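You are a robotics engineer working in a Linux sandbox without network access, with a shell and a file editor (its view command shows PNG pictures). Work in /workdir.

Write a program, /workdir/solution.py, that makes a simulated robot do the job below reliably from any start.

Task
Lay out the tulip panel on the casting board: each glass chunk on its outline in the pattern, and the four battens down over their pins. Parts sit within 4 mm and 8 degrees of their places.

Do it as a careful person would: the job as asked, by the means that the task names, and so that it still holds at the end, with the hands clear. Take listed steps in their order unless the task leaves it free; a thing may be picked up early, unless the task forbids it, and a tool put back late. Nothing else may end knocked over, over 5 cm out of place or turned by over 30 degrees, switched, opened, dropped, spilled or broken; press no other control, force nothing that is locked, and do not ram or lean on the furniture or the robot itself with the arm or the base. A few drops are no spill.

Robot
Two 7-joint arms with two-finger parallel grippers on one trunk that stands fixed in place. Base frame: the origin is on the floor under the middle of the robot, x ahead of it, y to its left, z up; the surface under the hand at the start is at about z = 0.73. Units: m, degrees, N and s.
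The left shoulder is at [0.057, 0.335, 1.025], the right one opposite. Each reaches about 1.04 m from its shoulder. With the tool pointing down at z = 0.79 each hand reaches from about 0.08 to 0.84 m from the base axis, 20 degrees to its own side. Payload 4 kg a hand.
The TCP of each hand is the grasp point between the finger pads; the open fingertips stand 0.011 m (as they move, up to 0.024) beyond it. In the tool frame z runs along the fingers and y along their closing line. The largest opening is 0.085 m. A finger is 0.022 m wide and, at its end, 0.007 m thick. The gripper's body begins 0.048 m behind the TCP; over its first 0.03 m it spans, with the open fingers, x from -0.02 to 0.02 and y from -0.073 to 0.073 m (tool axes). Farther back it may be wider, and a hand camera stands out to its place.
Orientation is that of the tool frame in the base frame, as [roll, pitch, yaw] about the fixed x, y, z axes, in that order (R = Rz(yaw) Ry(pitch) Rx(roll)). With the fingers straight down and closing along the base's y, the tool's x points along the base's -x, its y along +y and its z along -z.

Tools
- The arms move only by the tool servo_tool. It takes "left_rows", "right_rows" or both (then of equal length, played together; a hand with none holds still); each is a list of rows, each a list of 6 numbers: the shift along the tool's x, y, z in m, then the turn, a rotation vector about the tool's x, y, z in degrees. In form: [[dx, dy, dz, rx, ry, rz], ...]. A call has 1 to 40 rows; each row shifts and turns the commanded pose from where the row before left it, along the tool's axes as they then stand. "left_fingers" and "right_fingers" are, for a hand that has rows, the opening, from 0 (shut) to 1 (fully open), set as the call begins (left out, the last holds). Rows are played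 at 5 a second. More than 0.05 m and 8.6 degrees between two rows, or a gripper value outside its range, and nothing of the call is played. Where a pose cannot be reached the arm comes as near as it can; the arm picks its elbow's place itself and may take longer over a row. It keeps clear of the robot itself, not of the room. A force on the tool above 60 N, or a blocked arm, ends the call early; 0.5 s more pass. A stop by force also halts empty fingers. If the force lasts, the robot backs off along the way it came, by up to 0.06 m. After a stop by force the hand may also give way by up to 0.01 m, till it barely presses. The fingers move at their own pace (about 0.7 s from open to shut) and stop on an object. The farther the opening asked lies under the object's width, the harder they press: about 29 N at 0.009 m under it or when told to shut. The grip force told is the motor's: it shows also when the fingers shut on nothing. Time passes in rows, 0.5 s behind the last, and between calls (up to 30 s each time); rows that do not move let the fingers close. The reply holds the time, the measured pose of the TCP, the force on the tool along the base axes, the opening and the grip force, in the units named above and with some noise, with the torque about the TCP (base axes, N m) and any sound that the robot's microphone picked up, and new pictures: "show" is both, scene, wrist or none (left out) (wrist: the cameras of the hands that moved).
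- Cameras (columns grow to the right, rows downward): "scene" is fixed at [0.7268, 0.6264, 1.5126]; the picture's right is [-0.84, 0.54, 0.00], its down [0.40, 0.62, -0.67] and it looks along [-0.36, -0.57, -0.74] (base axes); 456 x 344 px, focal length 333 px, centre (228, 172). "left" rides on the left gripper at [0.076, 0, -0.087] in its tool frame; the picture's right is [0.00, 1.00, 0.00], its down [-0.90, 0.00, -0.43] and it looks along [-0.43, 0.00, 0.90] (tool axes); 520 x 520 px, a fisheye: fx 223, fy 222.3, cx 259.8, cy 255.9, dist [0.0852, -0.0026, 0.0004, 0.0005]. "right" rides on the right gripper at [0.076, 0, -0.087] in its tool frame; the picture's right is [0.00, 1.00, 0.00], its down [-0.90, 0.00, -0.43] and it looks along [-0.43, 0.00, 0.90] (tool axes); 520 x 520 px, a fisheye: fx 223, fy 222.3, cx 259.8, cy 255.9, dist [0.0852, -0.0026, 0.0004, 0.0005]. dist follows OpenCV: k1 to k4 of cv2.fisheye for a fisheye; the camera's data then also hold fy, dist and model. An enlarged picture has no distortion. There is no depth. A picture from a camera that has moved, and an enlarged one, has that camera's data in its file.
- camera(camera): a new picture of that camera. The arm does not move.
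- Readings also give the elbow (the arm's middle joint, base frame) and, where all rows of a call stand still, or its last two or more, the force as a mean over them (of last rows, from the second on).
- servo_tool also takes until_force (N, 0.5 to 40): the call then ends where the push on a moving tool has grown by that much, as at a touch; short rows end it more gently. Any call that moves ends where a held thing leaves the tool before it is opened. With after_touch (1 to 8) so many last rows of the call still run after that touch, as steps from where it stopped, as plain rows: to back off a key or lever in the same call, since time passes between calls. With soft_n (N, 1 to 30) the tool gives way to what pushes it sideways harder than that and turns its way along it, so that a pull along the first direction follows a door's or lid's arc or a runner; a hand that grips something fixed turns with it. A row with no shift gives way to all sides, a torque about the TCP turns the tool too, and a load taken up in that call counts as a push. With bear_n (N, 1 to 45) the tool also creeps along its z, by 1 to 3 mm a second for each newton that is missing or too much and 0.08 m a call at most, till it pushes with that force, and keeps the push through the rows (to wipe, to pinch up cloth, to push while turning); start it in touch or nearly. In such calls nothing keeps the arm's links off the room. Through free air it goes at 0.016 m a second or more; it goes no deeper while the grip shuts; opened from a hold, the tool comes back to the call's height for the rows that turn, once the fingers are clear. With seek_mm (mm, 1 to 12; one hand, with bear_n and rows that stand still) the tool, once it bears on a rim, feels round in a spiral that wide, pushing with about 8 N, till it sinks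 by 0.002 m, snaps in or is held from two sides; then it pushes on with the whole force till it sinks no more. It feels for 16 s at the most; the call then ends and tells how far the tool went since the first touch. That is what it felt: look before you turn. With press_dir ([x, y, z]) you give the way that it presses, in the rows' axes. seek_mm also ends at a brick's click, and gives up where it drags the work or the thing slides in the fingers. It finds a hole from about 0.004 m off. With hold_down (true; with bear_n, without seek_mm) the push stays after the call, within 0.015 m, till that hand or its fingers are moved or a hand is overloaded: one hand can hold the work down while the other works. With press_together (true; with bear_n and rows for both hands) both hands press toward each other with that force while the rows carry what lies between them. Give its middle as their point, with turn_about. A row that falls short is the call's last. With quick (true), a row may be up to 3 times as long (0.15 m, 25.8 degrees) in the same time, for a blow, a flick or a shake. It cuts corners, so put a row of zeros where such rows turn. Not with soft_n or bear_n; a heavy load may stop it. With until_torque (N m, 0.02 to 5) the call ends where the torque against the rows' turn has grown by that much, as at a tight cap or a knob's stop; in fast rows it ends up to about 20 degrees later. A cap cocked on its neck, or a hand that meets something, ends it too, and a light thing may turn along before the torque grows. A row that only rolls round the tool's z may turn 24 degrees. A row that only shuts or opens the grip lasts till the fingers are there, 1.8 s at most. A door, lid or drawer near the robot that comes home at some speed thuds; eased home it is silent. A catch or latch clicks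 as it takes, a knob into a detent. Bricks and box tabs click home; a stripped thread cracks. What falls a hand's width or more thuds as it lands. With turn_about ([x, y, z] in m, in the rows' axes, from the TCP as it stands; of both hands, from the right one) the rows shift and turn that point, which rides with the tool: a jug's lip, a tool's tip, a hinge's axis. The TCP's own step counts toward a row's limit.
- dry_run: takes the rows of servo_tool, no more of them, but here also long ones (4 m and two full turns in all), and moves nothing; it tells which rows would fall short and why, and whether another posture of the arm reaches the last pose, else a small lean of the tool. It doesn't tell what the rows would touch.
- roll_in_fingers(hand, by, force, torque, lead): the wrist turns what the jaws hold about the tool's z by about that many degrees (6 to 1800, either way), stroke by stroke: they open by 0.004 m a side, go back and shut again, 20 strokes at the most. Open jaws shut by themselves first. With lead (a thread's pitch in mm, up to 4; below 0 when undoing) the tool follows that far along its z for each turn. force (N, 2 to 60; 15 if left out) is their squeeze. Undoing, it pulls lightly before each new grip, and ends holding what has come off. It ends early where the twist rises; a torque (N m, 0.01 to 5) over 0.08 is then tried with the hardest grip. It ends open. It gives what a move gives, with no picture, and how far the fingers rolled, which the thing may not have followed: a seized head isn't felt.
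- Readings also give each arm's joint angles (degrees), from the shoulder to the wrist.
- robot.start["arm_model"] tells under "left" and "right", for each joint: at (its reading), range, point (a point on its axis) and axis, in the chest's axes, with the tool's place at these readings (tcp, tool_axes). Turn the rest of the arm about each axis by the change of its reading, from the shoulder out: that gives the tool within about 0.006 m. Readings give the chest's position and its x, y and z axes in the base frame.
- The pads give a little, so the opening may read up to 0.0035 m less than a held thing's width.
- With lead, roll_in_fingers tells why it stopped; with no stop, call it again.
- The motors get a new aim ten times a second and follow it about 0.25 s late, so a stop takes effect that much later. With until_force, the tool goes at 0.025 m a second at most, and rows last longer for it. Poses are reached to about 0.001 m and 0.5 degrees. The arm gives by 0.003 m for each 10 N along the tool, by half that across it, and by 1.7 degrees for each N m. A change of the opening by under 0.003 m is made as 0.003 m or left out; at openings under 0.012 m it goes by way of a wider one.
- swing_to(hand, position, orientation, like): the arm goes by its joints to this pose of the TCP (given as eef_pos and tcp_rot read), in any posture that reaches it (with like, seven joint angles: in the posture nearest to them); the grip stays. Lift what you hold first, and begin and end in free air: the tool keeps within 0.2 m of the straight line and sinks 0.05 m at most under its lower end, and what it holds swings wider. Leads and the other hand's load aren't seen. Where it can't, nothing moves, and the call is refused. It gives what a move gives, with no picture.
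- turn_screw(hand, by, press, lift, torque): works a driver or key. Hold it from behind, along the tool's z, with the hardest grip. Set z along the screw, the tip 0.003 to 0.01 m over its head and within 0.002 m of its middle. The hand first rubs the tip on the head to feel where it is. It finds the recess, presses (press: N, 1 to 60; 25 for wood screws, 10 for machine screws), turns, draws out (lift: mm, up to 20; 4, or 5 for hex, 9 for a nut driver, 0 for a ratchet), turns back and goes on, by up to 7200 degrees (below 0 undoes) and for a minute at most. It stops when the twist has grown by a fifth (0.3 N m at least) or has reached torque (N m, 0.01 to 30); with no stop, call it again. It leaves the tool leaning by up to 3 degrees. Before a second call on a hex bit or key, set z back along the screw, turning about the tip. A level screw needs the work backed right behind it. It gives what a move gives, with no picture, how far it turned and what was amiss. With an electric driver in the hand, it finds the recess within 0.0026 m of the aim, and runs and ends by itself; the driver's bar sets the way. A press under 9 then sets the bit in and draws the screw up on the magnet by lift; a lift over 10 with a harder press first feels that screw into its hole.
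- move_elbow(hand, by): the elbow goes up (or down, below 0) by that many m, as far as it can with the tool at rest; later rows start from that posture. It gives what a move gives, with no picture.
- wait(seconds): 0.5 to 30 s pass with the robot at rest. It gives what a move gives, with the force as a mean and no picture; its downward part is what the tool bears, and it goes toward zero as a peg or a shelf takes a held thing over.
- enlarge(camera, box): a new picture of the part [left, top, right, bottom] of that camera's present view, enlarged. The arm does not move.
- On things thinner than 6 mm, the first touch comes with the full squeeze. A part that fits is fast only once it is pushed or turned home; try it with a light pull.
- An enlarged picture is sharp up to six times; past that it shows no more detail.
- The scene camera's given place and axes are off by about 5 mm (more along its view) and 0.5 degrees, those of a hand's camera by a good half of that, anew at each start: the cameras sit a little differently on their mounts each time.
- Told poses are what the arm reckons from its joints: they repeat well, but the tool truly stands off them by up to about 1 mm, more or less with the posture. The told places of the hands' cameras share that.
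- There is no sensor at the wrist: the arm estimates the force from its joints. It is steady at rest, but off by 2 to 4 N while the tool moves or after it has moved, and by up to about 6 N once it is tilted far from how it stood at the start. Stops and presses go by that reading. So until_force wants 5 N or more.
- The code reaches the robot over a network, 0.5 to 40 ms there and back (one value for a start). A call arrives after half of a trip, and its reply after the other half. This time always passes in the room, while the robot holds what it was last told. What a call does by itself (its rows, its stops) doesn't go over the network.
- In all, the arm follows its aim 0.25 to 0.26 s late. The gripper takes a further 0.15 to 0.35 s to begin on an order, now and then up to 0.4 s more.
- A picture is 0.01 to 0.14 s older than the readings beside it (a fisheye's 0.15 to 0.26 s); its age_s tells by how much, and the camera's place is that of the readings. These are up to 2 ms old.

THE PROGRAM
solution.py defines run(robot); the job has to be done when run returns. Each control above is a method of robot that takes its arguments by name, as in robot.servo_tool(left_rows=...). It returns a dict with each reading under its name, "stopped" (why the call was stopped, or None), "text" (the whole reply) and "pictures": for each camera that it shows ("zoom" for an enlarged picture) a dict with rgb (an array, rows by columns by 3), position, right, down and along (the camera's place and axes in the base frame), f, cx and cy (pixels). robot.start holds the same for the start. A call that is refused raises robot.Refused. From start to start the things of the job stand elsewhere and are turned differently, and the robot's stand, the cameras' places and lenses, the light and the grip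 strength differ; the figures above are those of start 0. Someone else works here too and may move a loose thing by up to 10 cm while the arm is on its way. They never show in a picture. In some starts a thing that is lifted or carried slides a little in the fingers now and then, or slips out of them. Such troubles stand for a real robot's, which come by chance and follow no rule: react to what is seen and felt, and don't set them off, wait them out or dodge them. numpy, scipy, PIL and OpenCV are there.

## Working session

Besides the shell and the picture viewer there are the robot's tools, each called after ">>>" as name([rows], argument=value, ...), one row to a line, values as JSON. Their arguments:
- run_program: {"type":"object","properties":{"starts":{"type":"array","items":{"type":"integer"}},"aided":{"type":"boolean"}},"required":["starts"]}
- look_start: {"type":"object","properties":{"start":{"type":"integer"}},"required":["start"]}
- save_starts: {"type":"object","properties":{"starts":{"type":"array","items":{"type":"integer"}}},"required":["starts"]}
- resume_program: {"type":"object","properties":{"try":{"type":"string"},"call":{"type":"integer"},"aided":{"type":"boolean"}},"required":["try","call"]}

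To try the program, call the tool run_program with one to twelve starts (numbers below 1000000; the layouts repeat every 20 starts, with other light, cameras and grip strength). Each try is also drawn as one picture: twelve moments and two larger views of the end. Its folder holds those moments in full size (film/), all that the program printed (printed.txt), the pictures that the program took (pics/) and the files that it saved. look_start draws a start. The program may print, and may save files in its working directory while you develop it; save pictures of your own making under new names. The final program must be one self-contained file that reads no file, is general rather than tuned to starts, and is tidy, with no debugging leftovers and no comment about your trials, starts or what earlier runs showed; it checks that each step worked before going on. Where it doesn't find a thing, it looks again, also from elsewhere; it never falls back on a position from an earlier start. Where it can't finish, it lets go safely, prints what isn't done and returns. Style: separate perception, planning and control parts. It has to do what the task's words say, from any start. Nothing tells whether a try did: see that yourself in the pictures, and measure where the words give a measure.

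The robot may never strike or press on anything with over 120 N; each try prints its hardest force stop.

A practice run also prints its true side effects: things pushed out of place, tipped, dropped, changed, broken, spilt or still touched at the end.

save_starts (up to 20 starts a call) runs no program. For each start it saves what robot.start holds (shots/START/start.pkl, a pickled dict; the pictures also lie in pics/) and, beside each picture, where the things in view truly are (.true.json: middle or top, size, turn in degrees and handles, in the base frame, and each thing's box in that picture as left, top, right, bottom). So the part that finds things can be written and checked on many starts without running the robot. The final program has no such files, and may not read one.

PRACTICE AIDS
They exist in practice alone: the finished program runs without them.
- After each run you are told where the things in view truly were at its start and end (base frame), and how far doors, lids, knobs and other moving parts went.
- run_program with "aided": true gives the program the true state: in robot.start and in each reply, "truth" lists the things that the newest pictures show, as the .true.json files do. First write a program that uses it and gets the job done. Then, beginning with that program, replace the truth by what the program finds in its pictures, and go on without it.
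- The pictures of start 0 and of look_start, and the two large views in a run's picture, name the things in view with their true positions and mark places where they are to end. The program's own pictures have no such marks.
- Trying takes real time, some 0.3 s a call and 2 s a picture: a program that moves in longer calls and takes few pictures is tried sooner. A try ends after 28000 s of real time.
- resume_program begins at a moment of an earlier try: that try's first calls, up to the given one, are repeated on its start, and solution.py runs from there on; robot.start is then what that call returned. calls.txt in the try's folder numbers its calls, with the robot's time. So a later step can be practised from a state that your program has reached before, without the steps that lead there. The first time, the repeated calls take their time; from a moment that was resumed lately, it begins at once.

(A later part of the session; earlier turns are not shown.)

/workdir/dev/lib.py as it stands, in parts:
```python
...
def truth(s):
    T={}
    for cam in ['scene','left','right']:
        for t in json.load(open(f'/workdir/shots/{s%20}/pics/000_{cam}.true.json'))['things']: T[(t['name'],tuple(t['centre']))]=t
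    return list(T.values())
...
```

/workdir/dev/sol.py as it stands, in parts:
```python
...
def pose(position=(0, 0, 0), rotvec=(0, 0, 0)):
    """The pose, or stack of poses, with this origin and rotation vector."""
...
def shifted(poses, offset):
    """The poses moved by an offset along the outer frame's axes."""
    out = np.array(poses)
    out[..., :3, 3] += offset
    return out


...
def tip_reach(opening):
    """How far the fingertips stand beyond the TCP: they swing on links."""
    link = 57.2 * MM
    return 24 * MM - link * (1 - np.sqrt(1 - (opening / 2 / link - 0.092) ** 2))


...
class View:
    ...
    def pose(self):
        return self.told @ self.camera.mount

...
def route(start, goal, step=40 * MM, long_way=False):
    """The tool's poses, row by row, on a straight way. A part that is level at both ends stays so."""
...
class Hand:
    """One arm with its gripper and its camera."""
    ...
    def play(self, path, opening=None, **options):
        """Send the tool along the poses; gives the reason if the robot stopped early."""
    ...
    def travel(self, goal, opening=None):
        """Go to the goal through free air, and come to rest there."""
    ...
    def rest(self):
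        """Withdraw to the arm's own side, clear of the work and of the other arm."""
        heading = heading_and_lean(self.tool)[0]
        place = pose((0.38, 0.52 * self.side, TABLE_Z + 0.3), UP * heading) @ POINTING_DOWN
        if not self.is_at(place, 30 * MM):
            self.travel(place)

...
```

```bash
cd /workdir; cat src/c_parts.py
```

```text
# ---- What things are made of ----------------------------------------------------------

# Each material's hue (degrees), saturation and brightness, each with its spread; the spread of
# the brightness is a factor. A material may look more than one way.
GLASS_HUES = {"red": -4, "orange": 27, "brown": 29, "yellow": 47, "green": 100, "teal": 179,
              "blue": -143, "purple": -90}
GLASS_BRIGHTNESS = {"orange": 0.5, "yellow": 0.5, "brown": 0.24}
PRINT_COLOURS = {"red": (193, 98, 113), "pink": (218, 154, 184), "orange": (223, 152, 97),
                 "blue": (89, 135, 210), "yellow": (224, 203, 107), "green": (127, 182, 113),
                 "teal": (90, 186, 195), "cream": (228, 225, 219), "brown": (164, 127, 102),
                 "purple": (160, 128, 212)}


def to_hsv(rgb):
    """Hue in degrees, and saturation and brightness from 0 to 1."""
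    flat = np.asarray(rgb, np.float32).reshape(1, -1, 3) / 255
    return cv2.cvtColor(flat, cv2.COLOR_RGB2HSV).reshape(np.shape(rgb))


MATERIALS = [
    *((colour, hue, 3.5, saturation, spread, GLASS_BRIGHTNESS.get(colour, 0.31), 1.35)
      for colour, hue in GLASS_HUES.items() for saturation, spread in ((0.94, 0.07), (0.72, 0.14))),
    ("pink", -17, 8, 0.46, 0.08, 0.52, 1.4),
    ("cream", 43, 4, 0.25, 0.07, 0.52, 1.4),
    ("wood", 35, 2.5, 0.42, 0.10, 0.64, 1.3),
    ("wood", 37, 2.5, 0.78, 0.15, 0.28, 1.5),
    ("grey", 0, 180, 0.01, 0.035, 0.6, 1.6),
    ("table", 148, 20, 0.23, 0.09, 0.35, 1.5),
    ("table", 135, 22, 0.5, 0.18, 0.14, 1.5),
    ("tray", 18, 10, 0.25, 0.12, 0.35, 1.35),
    ("tray", 28, 3.5, 0.55, 0.15, 0.24, 1.35),
]
COMMONNESS = {"grey": 2, "table": 4, "tray": 3}


def likelihood(shades, *material):
    """How well pixels, given as two chroma values and a brightness, suit a material."""
    hue, hue_spread, saturation, spread, brightness, factor = np.float32(material)
    a, b, seen = shades
    cos, sin = np.cos(np.radians(hue)), np.sin(np.radians(hue))
    noise = (0.006 + 0.004 / seen) ** 2
    along, across = noise + spread ** 2, noise + (saturation * np.radians(hue_spread)) ** 2
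    miss = ((a * cos + b * sin - saturation) ** 2 / along + (b * cos - a * sin) ** 2 / across
            + (np.log(seen / brightness) / np.log(factor)) ** 2)
    return (1 + miss / 8) ** -5.5 / np.sqrt(along * across) / np.log(factor)


def material_maps(view):
    """For each material, how likely each pixel is to show it."""
    if "materials" not in view.cache:
        rgb = cv2.GaussianBlur(view.rgb / view.camera.white, (0, 0), 0.7)
        hue, saturation, brightness = np.moveaxis(to_hsv(rgb), -1, 0)
        shades = np.array([*cv2.polarToCart(saturation, hue, angleInDegrees=True), brightness + 0.02])
        odds = {"other": np.full_like(hue, 0.15)}
        for name, *material in MATERIALS:
            odds[name] = odds.get(name, 0) + likelihood(shades, *material) * COMMONNESS.get(name, 1)
        for chunk in CHUNKS:
            outline = at_height(chunk.solid.outline * 1.25, -chunk.height / 2)
            printed = view.shadow(carry(view.camera.board @ chunk.places[0], outline)) > 0
            ink = to_hsv(PRINT_COLOURS[chunk.colour])
            odds["other"][printed] += likelihood(shades[:, printed], ink[0], 3, ink[1], 0.06, ink[2], 1.2)
        # Glass seldom lies against wood or other glass, so those count little against it.
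        plain = odds.pop("other") + odds.pop("grey") + odds.pop("table")
        tray = odds.pop("tray")
        rivals = sum(odds.values()) + tray
        maps = {name: own / (plain + own + 0.2 * (rivals - own)) for name, own in odds.items()}
        maps["wood"] *= np.clip(shades[2] / 0.65, 0, 1) ** 2 * odds["wood"] / (odds["wood"] + tray)
        view.cache["materials"] = maps
    return view.cache["materials"]


# ---- Fitting a part to pictures -------------------------------------------------------

def colour_border(kind, lies, view, covers):
    """Where the part's colour should end in this view: points on its edges, the outward way across
    the edge at each, how sure each is to be such a border, and which lie round a hole."""
    eye = carry(inverse(lies), view.eye[None])[0]
    facing = (kind.solid.normals @ eye - kind.solid.offsets) / np.linalg.norm(eye)
    if kind.is_batten:  # Only wood that looks upward is well lit.
        coloured = np.clip((kind.solid.normals @ lies[2, :3] - 0.35) / 0.35, 0, 1) * (facing > 0)
    else:  # Glass seen at a grazing angle mirrors its surroundings and loses its colour.
        coloured = np.clip((facing - 0.14) / 0.22, 0, 1)
    points, ways, faces = kind.marks
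    on_hole = faces[:, 0] == faces[:, 1]
    step = coloured[faces[:, 0]] - coloured[faces[:, 1]] * ~on_hole
    across = unit(np.cross(ways, points - eye)) * np.sign(step)[:, None]
    spots = carry(lies, points)
    used = np.flatnonzero(step)
    if len(used):
        used = used[view.shows(spots[used]) & ~hidden(view, spots[used], covers)]
    return spots[used], across[used] @ lies[:3, :3].T, step[used] ** 2, on_hole[used]


def border_offsets(colours, view, spots, across, reach):
    """How far across each point the colour really ends, and how plainly (from 0 to 1)."""
    step, side = max(0.6 * view.pixel_size(spots.mean(0)), reach / 12), 4
    count = int(reach / step) + side + 2
    offsets = np.arange(-count, count + 1) * step
    sums = sample(colours, view.project(spots[:, None] + offsets[:, None] * across[:, None])).cumsum(1)
    drop = (2 * sums[:, side:-side] - sums[:, :-2 * side] - sums[:, 2 * side:]) / side
    middles = offsets[side:-side] + step / 2
    place, height = peak_places(drop * (1 - 0.25 * (middles / reach) ** 2))
    offset = middles[0] + place * step
    free = view.shows(spots + (offset + side * step)[:, None] * across)
    return offset, np.clip(height, 0, 1) ** 2 * free


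def agreement(kind, lies, views, covers=()):
    """How well the border of the part's colour follows the part: from 0 (not at all) to about 1."""
    totals, counts = np.zeros(2), np.array([5.0, 2.0])
    for view in views:
        spots, across, sure, on_hole = colour_border(kind, lies, view, covers)
        if len(spots):
            offsets = np.array([-2.2, -1, 1, 2.2])[:, None] * max(MM, view.pixel_size(lies[:3, 3]))
            values = sample(material_maps(view)[kind.colour],
                            view.project(spots[:, None] + offsets * across[:, None]))
            totals += np.bincount(on_hole, sure * (values @ (0.5, 0.5, -0.5, -0.5)), 2)
            counts += np.bincount(on_hole, sure, 2)
    edges = totals[0] / counts[0]
    # A batten's holes tell its top from its side.
    return edges + 0.4 * (totals[1] - 0.4 * edges * (counts[1] - 2)) / counts[1]


TILT_DOUBT = 0.03
FREE, LEVEL = np.ones(6), np.array([1, 1, 0, 0, 0, 1])
ROUGH, FINE = np.array([10, 6]) * MM, np.array([5, 3, 2, 2]) * MM


def fit_part(kind, lies, views, covers=(), reaches=FINE, freedom=FREE, axes=np.eye(3)):
    """Move the part till its edges lie on those in the pictures, looked for within each reach.

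    `freedom` marks the shifts and turns, along the columns of `axes`, that are allowed.
    """
    basis = np.kron(np.eye(2), axes) * freedom * np.repeat([1, 1 / (30 * MM)], 3)
    for reach in reaches:
        rows, offsets, weights = [], [], []
        for view in views:
            spots, across, sure, _ = colour_border(kind, lies, view, covers)
            if len(spots):
                colours = material_maps(view)[kind.colour]
                offset, plain = border_offsets(colours, view, spots, across, reach)
                motion = np.hstack([across, np.cross(spots - lies[:3, 3], across)]) @ basis
                rows.append(np.column_stack([motion, sure]))  # Blur swells or shrinks a shape.
                offsets.append(offset)
                weights.append(plain * sure * MM / max(view.pixel_size(lies[:3, 3]), 0.4 * MM))
        if not rows:
            break
        rows, offsets, weights = np.vstack(rows), np.hstack(offsets), np.hstack(weights)
        damping = np.diag([0.1] * 6 + [weights.sum() * (1 if reach > 3 * MM else 0.1) + 1])
        change = np.zeros(7)
        for tolerance in reach * np.array([1, 0.5, 0.35, 0.35]):
            trust = weights / (1 + ((rows @ change - offsets) / tolerance) ** 2)
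            change = np.linalg.solve(rows.T * trust @ rows + damping, rows.T * trust @ offsets)
        change = basis @ change[:6]
        lies = turned(shifted(lies, change[:3]), change[3:])
    return lies


def laid_flat(kind, lies, levels):
    """The part laid on its lowest face, on the nearest of the levels."""
    downward = kind.solid.normals @ lies[:3, :3].T
    face = downward[:, 2].argmin()
    heights = np.array(levels) + kind.solid.offsets[face]
    height = heights[np.abs(heights - lies[2, 3]).argmin()]
    return shifted(turned(lies, np.cross(downward[face], -UP)), UP * (height - lies[2, 3]))


def part_guesses(kind, views, low, high, z, covers):
    """Rough poses: where a map of the part's colour looks like one of its footprints."""
    step = 3 * MM
    grid = level_grid(low, high, step, z + 11 * MM)
    total, count = np.zeros((2, *grid.shape[:2]), np.float32)
    for view in views:
        pixels = view.project(grid)
        clear = sample(view.clear, pixels)
        total += sample(material_maps(view)[kind.colour], pixels) * clear
        count += clear
    seen = total / (count + 0.2)
    for solid, lies in covers:
        corners = (carry(lies, solid.corners)[:, :2] - low) / step
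        cv2.fillConvexPoly(seen, cv2.convexHull(np.round(corners).astype(np.int32)), 0)
    half = int(kind.radius / step) + 5
    seen = np.pad(seen, half)
    guesses = []
    for rest in kind.rests:
        found = []
        for yaw in np.arange(0, 180 if kind.is_batten else 360, 3 if kind.is_batten else 12) * DEG:
            lies = pose(rotvec=UP * yaw) @ rest
            corners = carry(lies, kind.solid.corners)[:, :2] / step + half
            inside = np.zeros((2 * half + 1,) * 2, np.float32)
            cv2.fillConvexPoly(inside, cv2.convexHull(np.round(corners * 8).astype(np.int32)), 1,
                               shift=3)
            ring = cv2.dilate(inside, np.ones((9, 9))) - cv2.dilate(inside, np.ones((3, 3)))
            match = cv2.filter2D(seen, -1, inside / inside.sum() - ring / ring.sum())
            match = match[half:-half, half:-half]
            for _ in range(3):
                row, column = np.unravel_index(match.argmax(), match.shape)
                found.append((match[row, column], shifted(lies, [*grid[row, column, :2], z])))
                match[max(0, row - 10):row + 11, max(0, column - 10):column + 11] = -1
        guesses += distinct(kind, found, 20 * MM, 60 * DEG)[:4]
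    return [lies for value, lies in guesses if value > 0.15]


def distinct(kind, scored, distance, angle):
    """The (score, pose) pairs, best first, without those that are near a better one."""
    kept = []
    for value, lies in sorted(scored, key=lambda item: -item[0]):
        if all(np.linalg.norm(lies[:3, 3] - other[:3, 3]) > distance
               or kind.apart(lies, other)[1] > angle for _, other in kept):
            kept.append((value, lies))
        if len(kept) == 6:
            break
    return kept


def find_part(kind, views, low, high, levels, covers=()):
    """The pose of the part that agrees best with the views, within the bounds, and its agreement."""
    def scored(lies, *how):
        lies = fit_part(kind, lies, views, covers, *how)
        return agreement(kind, lies, views, covers), lies

    guesses = part_guesses(kind, views, low, high, levels[1] - 2 * MM, covers)
    found = [(0.0, None)]
    for _, lies in distinct(kind, [scored(lies, ROUGH) for lies in guesses], 3 * MM, 10 * DEG):
        value, lies = scored(lies, np.r_[ROUGH[1], FINE])
        found += [(value - TILT_DOUBT, lies), scored(laid_flat(kind, lies, levels), FINE, LEVEL)]
    return max(found, key=lambda item: item[0])[::-1]
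```

```bash
cd /workdir; cat src/d_motion.py src/f_control.py; cat dev/lib.py; cat dev/t_find.py; cat solution.py
```

```text
# ======================================================================================
# Planning
# ======================================================================================

# ---- Ways for the arms ----------------------------------------------------------------

POINTING_DOWN = pose(rotvec=(0, np.pi, 0))
EASY_POSTURE = np.array([0, 25, 0, 90, 0, 65, 0]) * DEG
JOINT_MARGINS = np.array([5, 5, 5, 5, 5, 5, 6]) * DEG
LEAST_ELBOW_BEND, MOST_ELBOW_SWING = 22 * DEG, 85 * DEG


def heading_and_lean(tool):
    """Split a tool's orientation into a turn about the vertical and a lean that turns with it."""
    turn = Rotation.from_matrix((tool @ POINTING_DOWN.T)[:3, :3])
    heading = wrapped(2 * np.arctan2(*turn.as_quat()[2:]))
    return heading, (Rotation.from_rotvec(-UP * heading) * turn).as_rotvec()


def route(start, goal, step=40 * MM, long_way=False):
    """The tool's poses, row by row, on a straight way. A part that is level at both ends stays so."""
    (heading, lean), (goal_heading, goal_lean) = heading_and_lean(start), heading_and_lean(goal)
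    twist = wrapped(goal_heading - heading)
    if long_way:
        twist -= np.copysign(2 * np.pi, twist)
    shift = goal[:3, 3] - start[:3, 3]
    turn = abs(twist) + np.linalg.norm(goal_lean - lean)
    count = int(max(np.linalg.norm(shift) / step, turn / (8 * DEG))) + 1
    share = np.arange(1, count + 1)[:, None] / count
    return (pose(start[:3, 3] + share * shift, UP * (heading + share * twist))
            @ pose(rotvec=lean + share * (goal_lean - lean)) @ POINTING_DOWN)


def viewpoint(target, heading, distance):
    """The upright tool's pose from which its camera looks straight at the target."""
    tool = pose(rotvec=UP * heading) @ POINTING_DOWN
    return shifted(tool, target - carry(tool @ CAMERA_ON_TOOL, UP[None] * distance)[0])


class Chain:
    """An arm's joints, for foreseeing what the robot's controller will do with them."""

    def __init__(self, model, chest):
        self.modelled_at = np.radians(model["at"])
        self.points = carry(chest, np.array(model["point"]))
        self.axes = unit(np.array(model["axis"])) @ chest[:3, :3].T
        self.tool = chest @ frame(model["tcp"], *model["tool_axes"][:2])
        self.least, self.most = np.radians(model["range"]).T + [JOINT_MARGINS, -JOINT_MARGINS]
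        self.least[3] = LEAST_ELBOW_BEND
        self.shoulder, elbow, wrist = self.points[1:6:2]
        self.hand_length = np.linalg.norm(self.tool[:3, 3] - wrist)
        self.arm_length = np.linalg.norm(elbow - self.shoulder) + np.linalg.norm(wrist - elbow)
        self.easy_tool = self.forward(EASY_POSTURE)[0]

    def forward(self, joints):
        """The tool's pose and its Jacobian."""
        turns = pose(rotvec=self.axes * (joints - self.modelled_at)[:, None])
        turns[:, :3, 3] = self.points - np.einsum("nij,nj->ni", turns[:, :3, :3], self.points)
        links = np.array(list(accumulate(turns, np.matmul)))
        tool = links[-1] @ self.tool
        axes = np.einsum("nij,nj->ni", links[:, :3, :3], self.axes)
        points = np.einsum("nij,nj->ni", links[:, :3, :3], self.points) + links[:, :3, 3]
        return tool, np.hstack([np.cross(axes, tool[:3, 3] - points), axes]).T

    def follow(self, joints, path):
        """The posture after the path, by least joint motion; None where a joint would run out."""
        least, most = np.minimum(self.least, joints - DEG), np.maximum(self.most, joints + DEG)
        for goal in [*path, path[-1], path[-1]]:
            tool, jacobian = self.forward(joints)
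            error = np.r_[goal[:3, 3] - tool[:3, 3], rotvec_of(goal @ inverse(tool))]
            joints = joints + np.linalg.pinv(jacobian) @ error
            if (joints < least).any() or (joints > most).any():
                return None
        return joints if np.linalg.norm(error) < 2 * MM else None

    def way_to(self, joints, start, goal):
        """The path that strains the arm least, turning either way round, and the posture after it."""
        best = (np.inf, None, None)
        for long_way in (False, True):
            path = route(start, goal, long_way=long_way)
            ends = self.follow(joints, path) if len(path) * 2 * DEG < best[0] else None
            if ends is not None and abs(ends[2]) < MOST_ELBOW_SWING:
                strain = len(path) * 2 * DEG + abs(ends[2]) + 0.2 * abs(ends[6])
                best = min(best, (strain, path, ends), key=lambda way: way[0])
        return best[1:]

    def may_reach(self, tools):
        """A quick test of the wrist's distance alone."""
        wrists = tools[..., :3, 3] - self.hand_length * tools[..., :3, 2]
        distance = np.linalg.norm(wrists - self.shoulder, axis=-1)
        return (distance > 0.3 * self.arm_length) & (distance < 0.98 * self.arm_length)

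    def posture_for(self, *goals):
        """An easy posture at the last of the tool poses, by way of the others; or None."""
        joints = EASY_POSTURE if self.may_reach(np.array(goals)).all() else None
        for start, goal in zip([self.easy_tool, *goals], goals):
            if joints is not None:
                joints = self.way_to(joints, start, goal)[1]
        return joints


# ======================================================================================
# Control
# ======================================================================================

class Trouble(Exception):
    """A step did not go as planned. The job answers by looking again and planning anew."""


class Hand:
    """One arm with its gripper and its camera."""

    SWING_HEIGHT = TABLE_Z + 0.22

    def __init__(self, robot, name):
        self.robot, self.name = robot, name
        start = robot.start
        chest = frame(start["chest position"], *start["chest axes"][:2])
        self.chain = Chain(start["arm_model"][name], chest)
        self.camera = Camera()
        self.side = 1 if name == "left" else -1
        self._read(start)

    def _read(self, reply):
        turn = Rotation.from_euler("xyz", reply[f"{self.name}_tcp_rot"], degrees=True)
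        self.tool = pose(reply[f"{self.name}_eef_pos"], turn.as_rotvec())
        self.joints = np.radians(reply[f"{self.name}_joint angles"])
        self.width = reply[f"{self.name}_grip_width"]

    def is_at(self, goal, within=3 * MM):
        return (np.linalg.norm(goal[:3, 3] - self.tool[:3, 3]) < within
                and angle_between(goal, self.tool) < 2 * DEG)

    def play(self, path, opening=None, **options):
        """Send the tool along the poses; gives the reason if the robot stopped early."""
        steps = inverse(np.array([self.tool, *path[:-1]])) @ path
        rows = np.hstack([steps[:, :3, 3], rotvec_of(steps) / DEG]).round(6).tolist()
        if opening is not None:
            options[f"{self.name}_fingers"] = float(np.clip(opening / FULL_OPENING, 0, 1))
        for first in range(0, len(rows), 40):
            reply = self.robot.servo_tool(**{f"{self.name}_rows": rows[first:first + 40]}, **options)
            self._read(reply)
            if reply["stopped"]:
                return reply["stopped"]
        return None

    def open_to(self, opening):
        self.play([self.tool], opening)

    def travel(self, goal, opening=None):
        """Go to the goal through free air, and come to rest there."""
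        path, _ = self.chain.way_to(self.joints, self.tool, goal)
        if path is not None:
            stopped = self.play([*path, goal], opening)
            if self.is_at(goal):
                return
            if stopped and not self.is_short(stopped):
                raise Trouble(f"the {self.name} hand was stopped: {stopped}")
        self._swing(goal)
        stopped = self.play([*route(self.tool, goal), goal], opening)
        if not self.is_at(goal):
            raise Trouble(f"the {self.name} hand did not get there: {stopped}")

    @staticmethod
    def is_short(stopped):
        return "short" in stopped

    def _swing(self, goal):
        """Rise, and take an easy posture high above the goal."""
        start, end = (shifted(tool, UP * max(0, self.SWING_HEIGHT - tool[2, 3]))
                      for tool in (self.tool, goal))
        posture = self.chain.posture_for(goal, end)
        if posture is None:
            raise Trouble(f"the {self.name} hand can't reach that far")
        self.play(route(self.tool, start))
        turn = Rotation.from_matrix(end[:3, :3]).as_euler("xyz", degrees=True)
        try:
            self._read(self.robot.swing_to(hand=self.name, position=end[:3, 3].tolist(),
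                                           orientation=turn.tolist(),
                                           like=np.degrees(posture).tolist()))
        except self.robot.Refused as refusal:
            raise Trouble(f"the {self.name} arm can't swing there: {refusal}") from None

    def rest(self):
        """Withdraw to the arm's own side, clear of the work and of the other arm."""
        heading = heading_and_lean(self.tool)[0]
        place = pose((0.38, 0.52 * self.side, TABLE_Z + 0.3), UP * heading) @ POINTING_DOWN
        if not self.is_at(place, 30 * MM):
            self.travel(place)

    def look(self, half_size=None):
        """A new picture: the middle of the camera's view enlarged, or all of it."""
        if half_size is None:
            picture = self.robot.camera(camera=self.name)["pictures"][self.name]
        else:
            part = [260 - half_size, 256 - half_size, 260 + half_size, 256 + half_size]
            picture = self.robot.enlarge(camera=self.name, box=part)["pictures"]["zoom"]
        return View(picture, self.tool, self.width, self.camera)
import glob,types,pickle,json,sys,time
import numpy as np, cv2
np.set_printoptions(precision=2,suppress=True,linewidth=170)
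def source(): return ''.join(open(f).read() for f in sorted(glob.glob('/workdir/src/*.py')))
open('/workdir/dev/sol.py','w').write(source())
sys.path.insert(0,'/workdir/dev')
import sol as S
from scipy.spatial.transform import Rotation as Rot
def tool_of(r,h): return S.pose(r[h+'_eef_pos'],Rot.from_euler('xyz',r[h+'_tcp_rot'],degrees=True).as_rotvec())
def mkview(r,h,cam,key=None,rr=None):
    rr=rr or r
    return S.View(r['pictures'][key or h],tool_of(rr,h),rr[h+'_grip_width'],cam)
def truth(s):
    T={}
    for cam in ['scene','left','right']:
        for t in json.load(open(f'/workdir/shots/{s%20}/pics/000_{cam}.true.json'))['things']: T[(t['name'],tuple(t['centre']))]=t
    return list(T.values())
def grid(ims,cols):
    ims=list(ims)
    while len(ims)%cols: ims.append(np.zeros_like(ims[0]))
    return np.vstack([np.hstack(ims[i:i+cols]) for i in range(0,len(ims),cols)])
def save(name,im): cv2.imwrite('/workdir/view/'+name+'.png',np.ascontiguousarray(im[...,::-1]))
KIND={k.colour+' glass chunk':k for k in S.CHUNKS}; KIND.update({k.name:k for k in S.BATTENS})
def true_pose(t):
    k=KIND[t['name']]; o=k.solid.outline; mid=(o.min(0)+o.max(0))/2
    return S.pose(t['centre'],[0,0,np.radians(t['yaw'])])@S.pose([-mid[0],-mid[1],0])
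def true_board(T):
    t=[t for t in T if t['name']=='casting board'][0]
    return S.pose([*t['centre'][:2],0.748],[0,0,np.radians(t['yaw'])])
def load(run):
    L=pickle.load(open(run+'/views.pkl','rb'))
    for t,h,v in L: v.cache={}
    return L,truth(int(run.split('start')[-1]))
SURV=sorted(glob.glob('/workdir/runs/00[89]_start*'))
def draw(im,v,solid,P,col=(255,255,255),k=1):
    for a,b,_,_ in solid.edges:
        p=v.project(S.carry(P,np.linspace(solid.corners[a],solid.corners[b],6)))
        cv2.polylines(im,[np.round((p+0.5)*k*16-8).astype(np.int32)],False,col,1,cv2.LINE_AA,4)
def loadcal(run):
    L,T=load(run); C=pickle.load(open('/workdir/dev/cal.pkl','rb'))
    for t,h,v in L: v.camera.mount,v.camera.white,v.camera.board=C[run,h]
    return L,T,{h:C[run,h][2] for h in S.HANDS}
PAL={'red':(255,0,0),'orange':(255,140,0),'brown':(120,60,0),'yellow':(255,255,0),'green':(0,220,0),'teal':(0,220,220),'blue':(0,60,255),'purple':(160,0,255),'pink':(255,140,200),'cream':(255,255,255),'wood':(200,170,110)}
def matim(v):
    M=S.material_maps(v); return (sum(M[k][...,None]*np.array(c) for k,c in PAL.items()).clip(0,255)*(0.3+0.7*v.clear[...,None])).astype(np.uint8)
from lib import *
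def tilt(P): return np.degrees(np.arccos(np.clip(P[2,2],-1,1)))
def bbmid(k,P):
    o=k.solid.outline; mid=(o.min(0)+o.max(0))/2; return S.carry(P,np.array([[*mid,0]]))[0]
def cmp(k,P,T):
    c=bbmid(k,P); ts=[t for t in T if KIND.get(t['name']) is k]; t=min(ts,key=lambda t:np.linalg.norm(c-t['centre']))
    A=k.nearest_alike(P,true_pose(t)); dy=np.degrees(S.wrapped(S.yaw_of(A)-np.radians(t['yaw'])))
    return (bbmid(k,A)-t['centre'])*1000,dy,tilt(A),t['tilt']
if __name__=='__main__':
  OUT={}
  for run in [r for r in SURV if len(sys.argv)<2 or r.split('start')[1] in sys.argv[1:]]:
    L,T,B=loadcal(run); t0=time.time(); lines=[]; E=[]; sc=[]
    for h,kinds,dy in (('left',S.CHUNKS,0.31),('right',[S.BATTENS[0]]*2+[S.BATTENS[1]]*2,-0.29)):
        V=[v for t,hh,v in L if hh==h and t=='survey']; c=B[h][:2,3]+[0,dy]; covers=[]; OUT[run,h]=[]
        for k in kinds:
            P,val=S.find_part(k,V,c-0.24,c+0.24,[0.73,0.74,0.748],covers if k.is_batten else ())
            if P is None: lines.append(f'   {k.name} none'); continue
            covers.append((k.solid,P)); d,yaw,tl,tt=cmp(k,P,T); sc.append(val); OUT[run,h].append((k.name,P,val))
            if tt or abs(d).max()>2.5 or abs(yaw)>3 or tl>0.5 or val<0.4: lines.append(f'   {k.name[:6]} {val:.2f} {d.round().astype(int)} y{yaw:.0f} t{tl:.0f}/{tt}')
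            else: E.append([*d[:2],yaw])
    print(run[-3:],round(time.time()-t0),'s',np.std(E,0),np.array(sc)); print(''.join(lines))
  pickle.dump(OUT,open('/workdir/dev/found.pkl','wb'))
import sys,pickle,time
sys.path.insert(0,'/workdir/dev')
import numpy as np
import sol as S
np.set_printoptions(precision=1,suppress=True,linewidth=170)
def run(robot):
    LOG=[]; T=robot.start['truth']
    if isinstance(T,dict): T=[t for v in T.values() for t in v]
    T=list({(t['name'],tuple(t['centre'])):t for t in T}.values())
    H={h:S.Hand(robot,h) for h in S.HANDS}
    B=np.array([t for t in T if t['name']=='casting board'][0]['centre']); B[2]=0.748
    def see(h,tag,X,head,dist,half,opening=None,raw=False):
        t=time.time()
        try: h.travel(S.viewpoint(np.array(X),np.radians(head),dist),opening)
        except S.Trouble as e: return
        t1=time.time()
        LOG.append((tag,h.name,h.look(half)))
        if raw: LOG.append((tag+'raw',h.name,h.look()))
        pass
    try:
        for name,other,dy in (('right','left',-0.29),('left','right',0.31)):
            h=H[name]; H[other].rest()
            for k,head in enumerate((-30,-120,-210,-300)):
                see(h,'board',B+0.04*np.array([np.cos(2.1*k),np.sin(2.1*k),0]),-head*h.side,0.24,165,raw=(k==0))
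            for head in (-300,-180,-60):
                see(h,'survey',B+[0,dy,0],-head*h.side,0.36,170)
            P=[t for t in T if ('batten' if name=='right' else 'chunk') in t['name']]
            P.sort(key=lambda t:-t['tilt']-5*('cream' in t['name'])-np.random.rand())
            for t in P[:(2 if name=='right' else 4)]:
                see(h,'close:'+t['name'],t['centre'],h.side*np.random.uniform(60,200),0.18,150 if name=='right' else 110,0.04,raw=(name=='right'))
    finally:
        pickle.dump(LOG,open('views.pkl','wb')); pickle.dump(T,open('truth.pkl','wb'))
```

```bash
cd /workdir/dev; python lib.py; (OMP_NUM_THREADS=1 python t_find.py 0 3 22 24 25 > /tmp/a.txt 2>&1 &) ; OMP_NUM_THREADS=1 python t_find.py 30 31 33 35 37 > /tmp/b.txt 2>&1; sleep 5; cat /tmp/a.txt /tmp/b.txt
```

```text
rt0 27 s [0.92 0.25 0.28] [0.84 0.65 0.78 0.79 0.73 0.68 0.59 0.71 0.56 0.82 0.94 0.87 0.93 0.88]
   pink c 0.84 [-3  1 -1] y-2 t31/30   yellow 0.73 [-1  1  0] y-9 t0/0   cream  0.68 [ 0 -1  2] y-0 t1/0   green  0.59 [-1  1 -2] y-1 t12/0   brown  0.56 [ -2  -1 -10] y-1 t90/0   purple 0.82 [-2 -1  3] y-1 t0/11
rt3 26 s [0.41 0.58 0.83] [0.65 0.72 0.79 0.84 0.81 0.56 0.81 0.69 0.47 0.82 0.86 0.82 0.86 0.85]
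   pink c 0.65 [0 1 0] y-177 t90/90   cream  0.56 [ 3  1 -1] y157 t90/0   brown  0.47 [ 3  1 -7] y1 t19/0
t22 27 s [1.48 0.42 0.37] [0.79 0.78 0.79 0.83 0.78 0.66 0.74 0.84 0.52 0.88 1.04 1.02 1.04 0.87]
   pink c 0.79 [ 3 -1  0] y0 t0/0   orange 0.78 [0 0 0] y2 t6/0   blue c 0.83 [0 0 2] y-0 t1/0   yellow 0.78 [1 0 0] y4 t0/0   short  0.87 [-1  1  0] y-0 t15/13
t24 26 s [0.36 0.87 0.42] [0.87 0.85 0.85 0.81 0.76 0.75 0.86 0.9  0.65 0.9  0.9  0.86 0.85 0.83]
   pink c 0.87 [-1 -2  0] y-1 t15/15   blue c 0.81 [ 0 -3 -1] y-0 t4/0   short  0.83 [-1  1  0] y-0 t90/90
t25 25 s [0.42 0.3  0.52] [0.86 0.87 0.87 0.77 0.8  0.78 0.89 0.83 0.67 0.9  0.86 0.83 0.86 0.66]
   blue c 0.77 [1 0 1] y-0 t4/0   yellow 0.80 [1 1 0] y-3 t0/0   purple 0.90 [1 0 0] y0 t90/90   short  0.66 [ 0 -1 -2] y-0 t9/13
t30 27 s [0.47 0.56 0.32] [0.82 0.81 0.88 0.82 0.82 0.72 0.51 0.85 0.64 0.8  0.89 0.86 0.82 0.75]
   pink c 0.82 [ 0 -1 -2] y0 t35/34   blue c 0.82 [ 0 -2 -1] y-0 t5/0   yellow 0.82 [ 0 -1  0] y7 t0/0   green  0.51 [ 4  1 -2] y-2 t30/12   purple 0.80 [-1 -1 -2] y1 t13/13   short  0.75 [-1  0  0] y0 t14/12
t31 27 s [0.37 0.41 0.97] [0.83 0.76 0.86 0.83 0.81 0.74 0.67 0.86 0.52 0.88 0.98 0.96 0.97 0.86]
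   blue c 0.83 [ 0  0 -1] y0 t4/0   green  0.67 [0 2 0] y0 t15/0   purple 0.88 [-1  0  0] y0 t4/0   short  0.86 [ 0  0 -1] y-0 t10/11
t33 26 s [0.82 0.48 0.76] [0.86 0.74 0.84 0.74 0.8  0.73 0.68 0.77 0.49 0.88 0.98 0.93 0.94 0.81]
   pink c 0.86 [ 1  0 -1] y0 t25/22   blue c 0.74 [ 2 -1  1] y1 t8/0   green  0.68 [ 2  2 -5] y-2 t25/0   brown  0.49 [ 7 -1  1] y-180 t90/0   purple 0.88 [ 0 -1  0] y0 t22/23   short  0.81 [ 0 -1  0] y-0 t90/90
t35 26 s [0.34 0.73 0.16] [0.91 0.63 0.87 0.81 0.81 0.82 0.78 0.84 0.62 0.92 0.88 0.84 0.9  0.76]
   pink c 0.91 [ 0  1 -1] y-0 t22/21   yellow 0.81 [0 1 0] y-5 t0/0   green  0.78 [0 1 0] y0 t1/0   brown  0.62 [1 1 1] y0 t90/90   short  0.76 [ 0  0 -1] y-0 t22/22
t37 25 s [0.54 0.88 0.47] [0.86 0.73 0.87 0.83 0.84 0.72 0.84 0.89 0.49 0.8  0.83 0.78 0.86 0.67]
   purple 0.80 [0 1 3] y0 t8/15   short  0.67 [-1  0  1] y0 t85/9
```

View /workdir/start0/pics/000_scene.png

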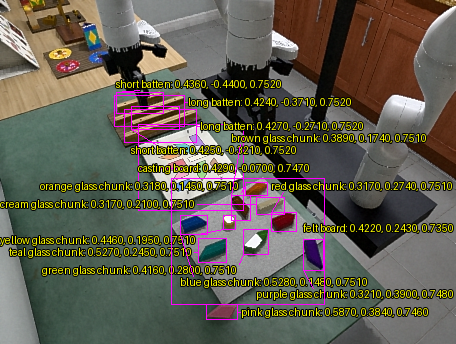

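```bash
cd /workdir; cp solution.py dev/collect.py; cat > solution.py <<'EOF'
import sys,pickle,time
sys.path.insert(0,'/workdir/dev')
import numpy as np
import sol as S
np.set_printoptions(precision=1,suppress=True,linewidth=170)
def things(r):
    T=r['truth']
    if isinstance(T,dict): T=[t for v in T.values() for t in v]
    return list({(t['name'],tuple(t['centre'])):t for t in T}.values())
def run(robot):
    T=things(robot.start)
    H={h:S.Hand(robot,h) for h in S.HANDS}
    H['left'].rest(); h=H['right']
    t=max([t for t in T if t['name']=='long batten'],key=lambda t:t['centre'][1])
    print([(t['name'][:5],t['centre'],t['yaw'],t['tilt']) for t in T if 'batten' in t['name']])
    op=0.02
    for i,depth in enumerate((3,5.5,8,12,17,22)):
        c=np.array(t['centre']); yaw=np.radians(t['yaw']); n=np.array([-np.sin(yaw),np.cos(yaw),0]); n*=np.sign(n[1])
        head=np.arctan2(n[1],n[0])-np.pi/2+np.pi
        R=S.pose(rotvec=S.UP*head)@S.POINTING_DOWN
        def at(d,z): return S.shifted(R,[*(c+n*(0.01+d+op/2))[:2],z+S.tip_reach(op)])
        top=0.764
        h.travel(at(0.02,0.80),op)
        h.play(list(S.route(h.tool,at(0.02,top-depth/1000),0.01))+[at(0.02,top-depth/1000)])
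        h.play(list(S.route(h.tool,at(0.006,top-depth/1000),0.001))+[at(0.006,top-depth/1000)])
        got=(h.tool[:3,3]-c)@n-0.01-h.width/2; tipz=h.tool[2,3]-S.tip_reach(h.width)
        h.play(list(S.route(h.tool,at(0.02,top-depth/1000),0.005))+list(S.route(at(0.02,top-depth/1000),at(0.02,0.82))))
        r=robot.camera(camera='right'); t2=min([q for q in things(r) if q['name']=='long batten'],key=lambda q:np.linalg.norm(np.array(q['centre'])-c))
        print('depth',round((top-tipz)*1000,1),'thick',round((got-(np.array(t2['centre'])-c)@n)*1000,1),'got',round(got*1000,1),t2['yaw'],h.width)
        t=t2
EOF
python - <<'EOF'
import sys; sys.path.insert(0,'/workdir/dev')
from lib import *
for s in (0,1,6,7,9,14,16):
    print(s,sorted([(round(t['centre'][1],3),t['name'][:5],t['tilt']) for t in truth(s) if 'batten' in t['name']]),[t['centre'][1] for t in truth(s) if 'casting' in t['name']])
EOF
```

```text
0 [(-0.44, 'short', 0), (-0.371, 'long ', 0), (-0.321, 'short', 0), (-0.271, 'long ', 0)] [-0.07]
1 [(-0.38, 'short', 0), (-0.312, 'long ', 0), (-0.266, 'short', 0), (-0.212, 'long ', 0)] [-0.003]
6 [(-0.412, 'short', 0), (-0.318, 'long ', 0), (-0.259, 'short', 0), (-0.209, 'long ', 0)] [-0.017]
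7 [(-0.511, 'short', 0), (-0.461, 'long ', 0), (-0.411, 'short', 0), (-0.361, 'long ', 0)] [-0.162]
9 [(-0.419, 'short', 0), (-0.366, 'long ', 0), (-0.319, 'short', 0), (-0.26, 'long ', 0)] [-0.067]
14 [(-0.473, 'short', 0), (-0.424, 'long ', 0), (-0.374, 'short', 0), (-0.319, 'long ', 0)] [-0.11]
16 [(-0.439, 'short', 0), (-0.366, 'long ', 0), (-0.316, 'short', 0), (-0.266, 'long ', 0)] [-0.055]
```

```bash
cd /workdir; sed -i "s/t=max(\[t for t in T if t\['name'\]=='long batten'\]/t=min([t for t in T if t['name']=='short batten']/; s/n\*=np.sign(n\[1\])/n*=-np.sign(n[1])/; s/q\['name'\]=='long batten'/q['name']=='short batten'/" solution.py; grep -n "batten\|sign" solution.py
```

```text
14:    t=min([t for t in T if t['name']=='short batten'],key=lambda t:t['centre'][1])
15:    print([(t['name'][:5],t['centre'],t['yaw'],t['tilt']) for t in T if 'batten' in t['name']])
18:        c=np.array(t['centre']); yaw=np.radians(t['yaw']); n=np.array([-np.sin(yaw),np.cos(yaw),0]); n*=-np.sign(n[1])
28:        r=robot.camera(camera='right'); t2=min([q for q in things(r) if q['name']=='short batten'],key=lambda q:np.linalg.norm(np.array(q['centre'])-c))
```

>>> run_program(starts=[6], aided=true)

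```text
start 6: the program ran to its end; ended at 81 s after 35 calls; force stops 0; side effects: none; picture: runs/010_start6/film.png
truly, at the start (base frame, m): casting board middle [0.49, -0.017, 0.747], turned -91.0 degrees; long batten middle [0.49, -0.209, 0.752], turned -180.0 degrees; long batten middle [0.52, -0.318, 0.752], turned -3.0 degrees; short batten middle [0.49, -0.259, 0.752], turned -180.0 degrees; short batten middle [0.442, -0.412, 0.742], turned 179.0 degrees; red glass chunk middle [0.378, 0.327, 0.751], turned 82.0 degrees; pink glass chunk middle [0.575, 0.415, 0.751], turned -173.0 degrees; orange glass chunk middle [0.378, 0.198, 0.751], turned -80.0 degrees; cream glass chunk middle [0.416, 0.249, 0.751], turned -86.0 degrees; green glass chunk middle [0.473, 0.403, 0.751], turned 35.0 degrees; teal glass chunk middle [0.575, 0.263, 0.751], turned -89.0 degrees; yellow glass chunk middle [0.494, 0.271, 0.751], turned 139.0 degrees; blue glass chunk middle [0.602, 0.177, 0.751], turned 73.0 degrees; brown glass chunk middle [0.483, 0.198, 0.751], turned -174.0 degrees; purple glass chunk middle [0.342, 0.444, 0.746], turned -28.0 degrees; felt board middle [0.483, 0.295, 0.735], turned -90.0 degrees
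truly, at the end (base frame, m): casting board middle [0.49, -0.017, 0.747], turned -91.0 degrees; long batten middle [0.49, -0.209, 0.752], turned -180.0 degrees; long batten middle [0.52, -0.318, 0.752], turned -3.0 degrees; short batten middle [0.49, -0.259, 0.752], turned -180.0 degrees; short batten middle [0.442, -0.396, 0.742], turned -180.0 degrees; red glass chunk middle [0.378, 0.327, 0.751], turned 82.0 degrees; pink glass chunk middle [0.575, 0.415, 0.751], turned -173.0 degrees; orange glass chunk middle [0.378, 0.198, 0.751], turned -80.0 degrees; cream glass chunk middle [0.416, 0.249, 0.751], turned -86.0 degrees; green glass chunk middle [0.473, 0.403, 0.751], turned 35.0 degrees; teal glass chunk middle [0.575, 0.263, 0.751], turned -89.0 degrees; yellow glass chunk middle [0.494, 0.271, 0.751], turned 139.0 degrees; blue glass chunk middle [0.602, 0.177, 0.751], turned 73.0 degrees; brown glass chunk middle [0.483, 0.198, 0.751], turned -174.0 degrees; purple glass chunk middle [0.342, 0.444, 0.746], turned -28.0 degrees; batten board middle [0.49, -0.284, 0.735], turned -90.0 degrees
[('long ', [0.49, -0.209, 0.752], -180.0, 0), ('long ', [0.52, -0.318, 0.752], -3.0, 0), ('short', [0.49, -0.259, 0.752], -180.0, 0), ('short', [0.442, -0.412, 0.742], 179.0, 0)]
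depth 2.7 thick 6.9 got 6.9 179.0 0.0202
depth 5.6 thick 5.7 got 5.7 179.0 0.0202
depth 8.4 thick 6.7 got 6.7 179.0 0.0202
depth 11.9 thick 6.9 got 5.9 179.0 0.0202
depth 16.9 thick 11.9 got 4.9 179.0 0.0202
depth 22.2 thick 13.6 got 5.6 -180.0 0.0202
```

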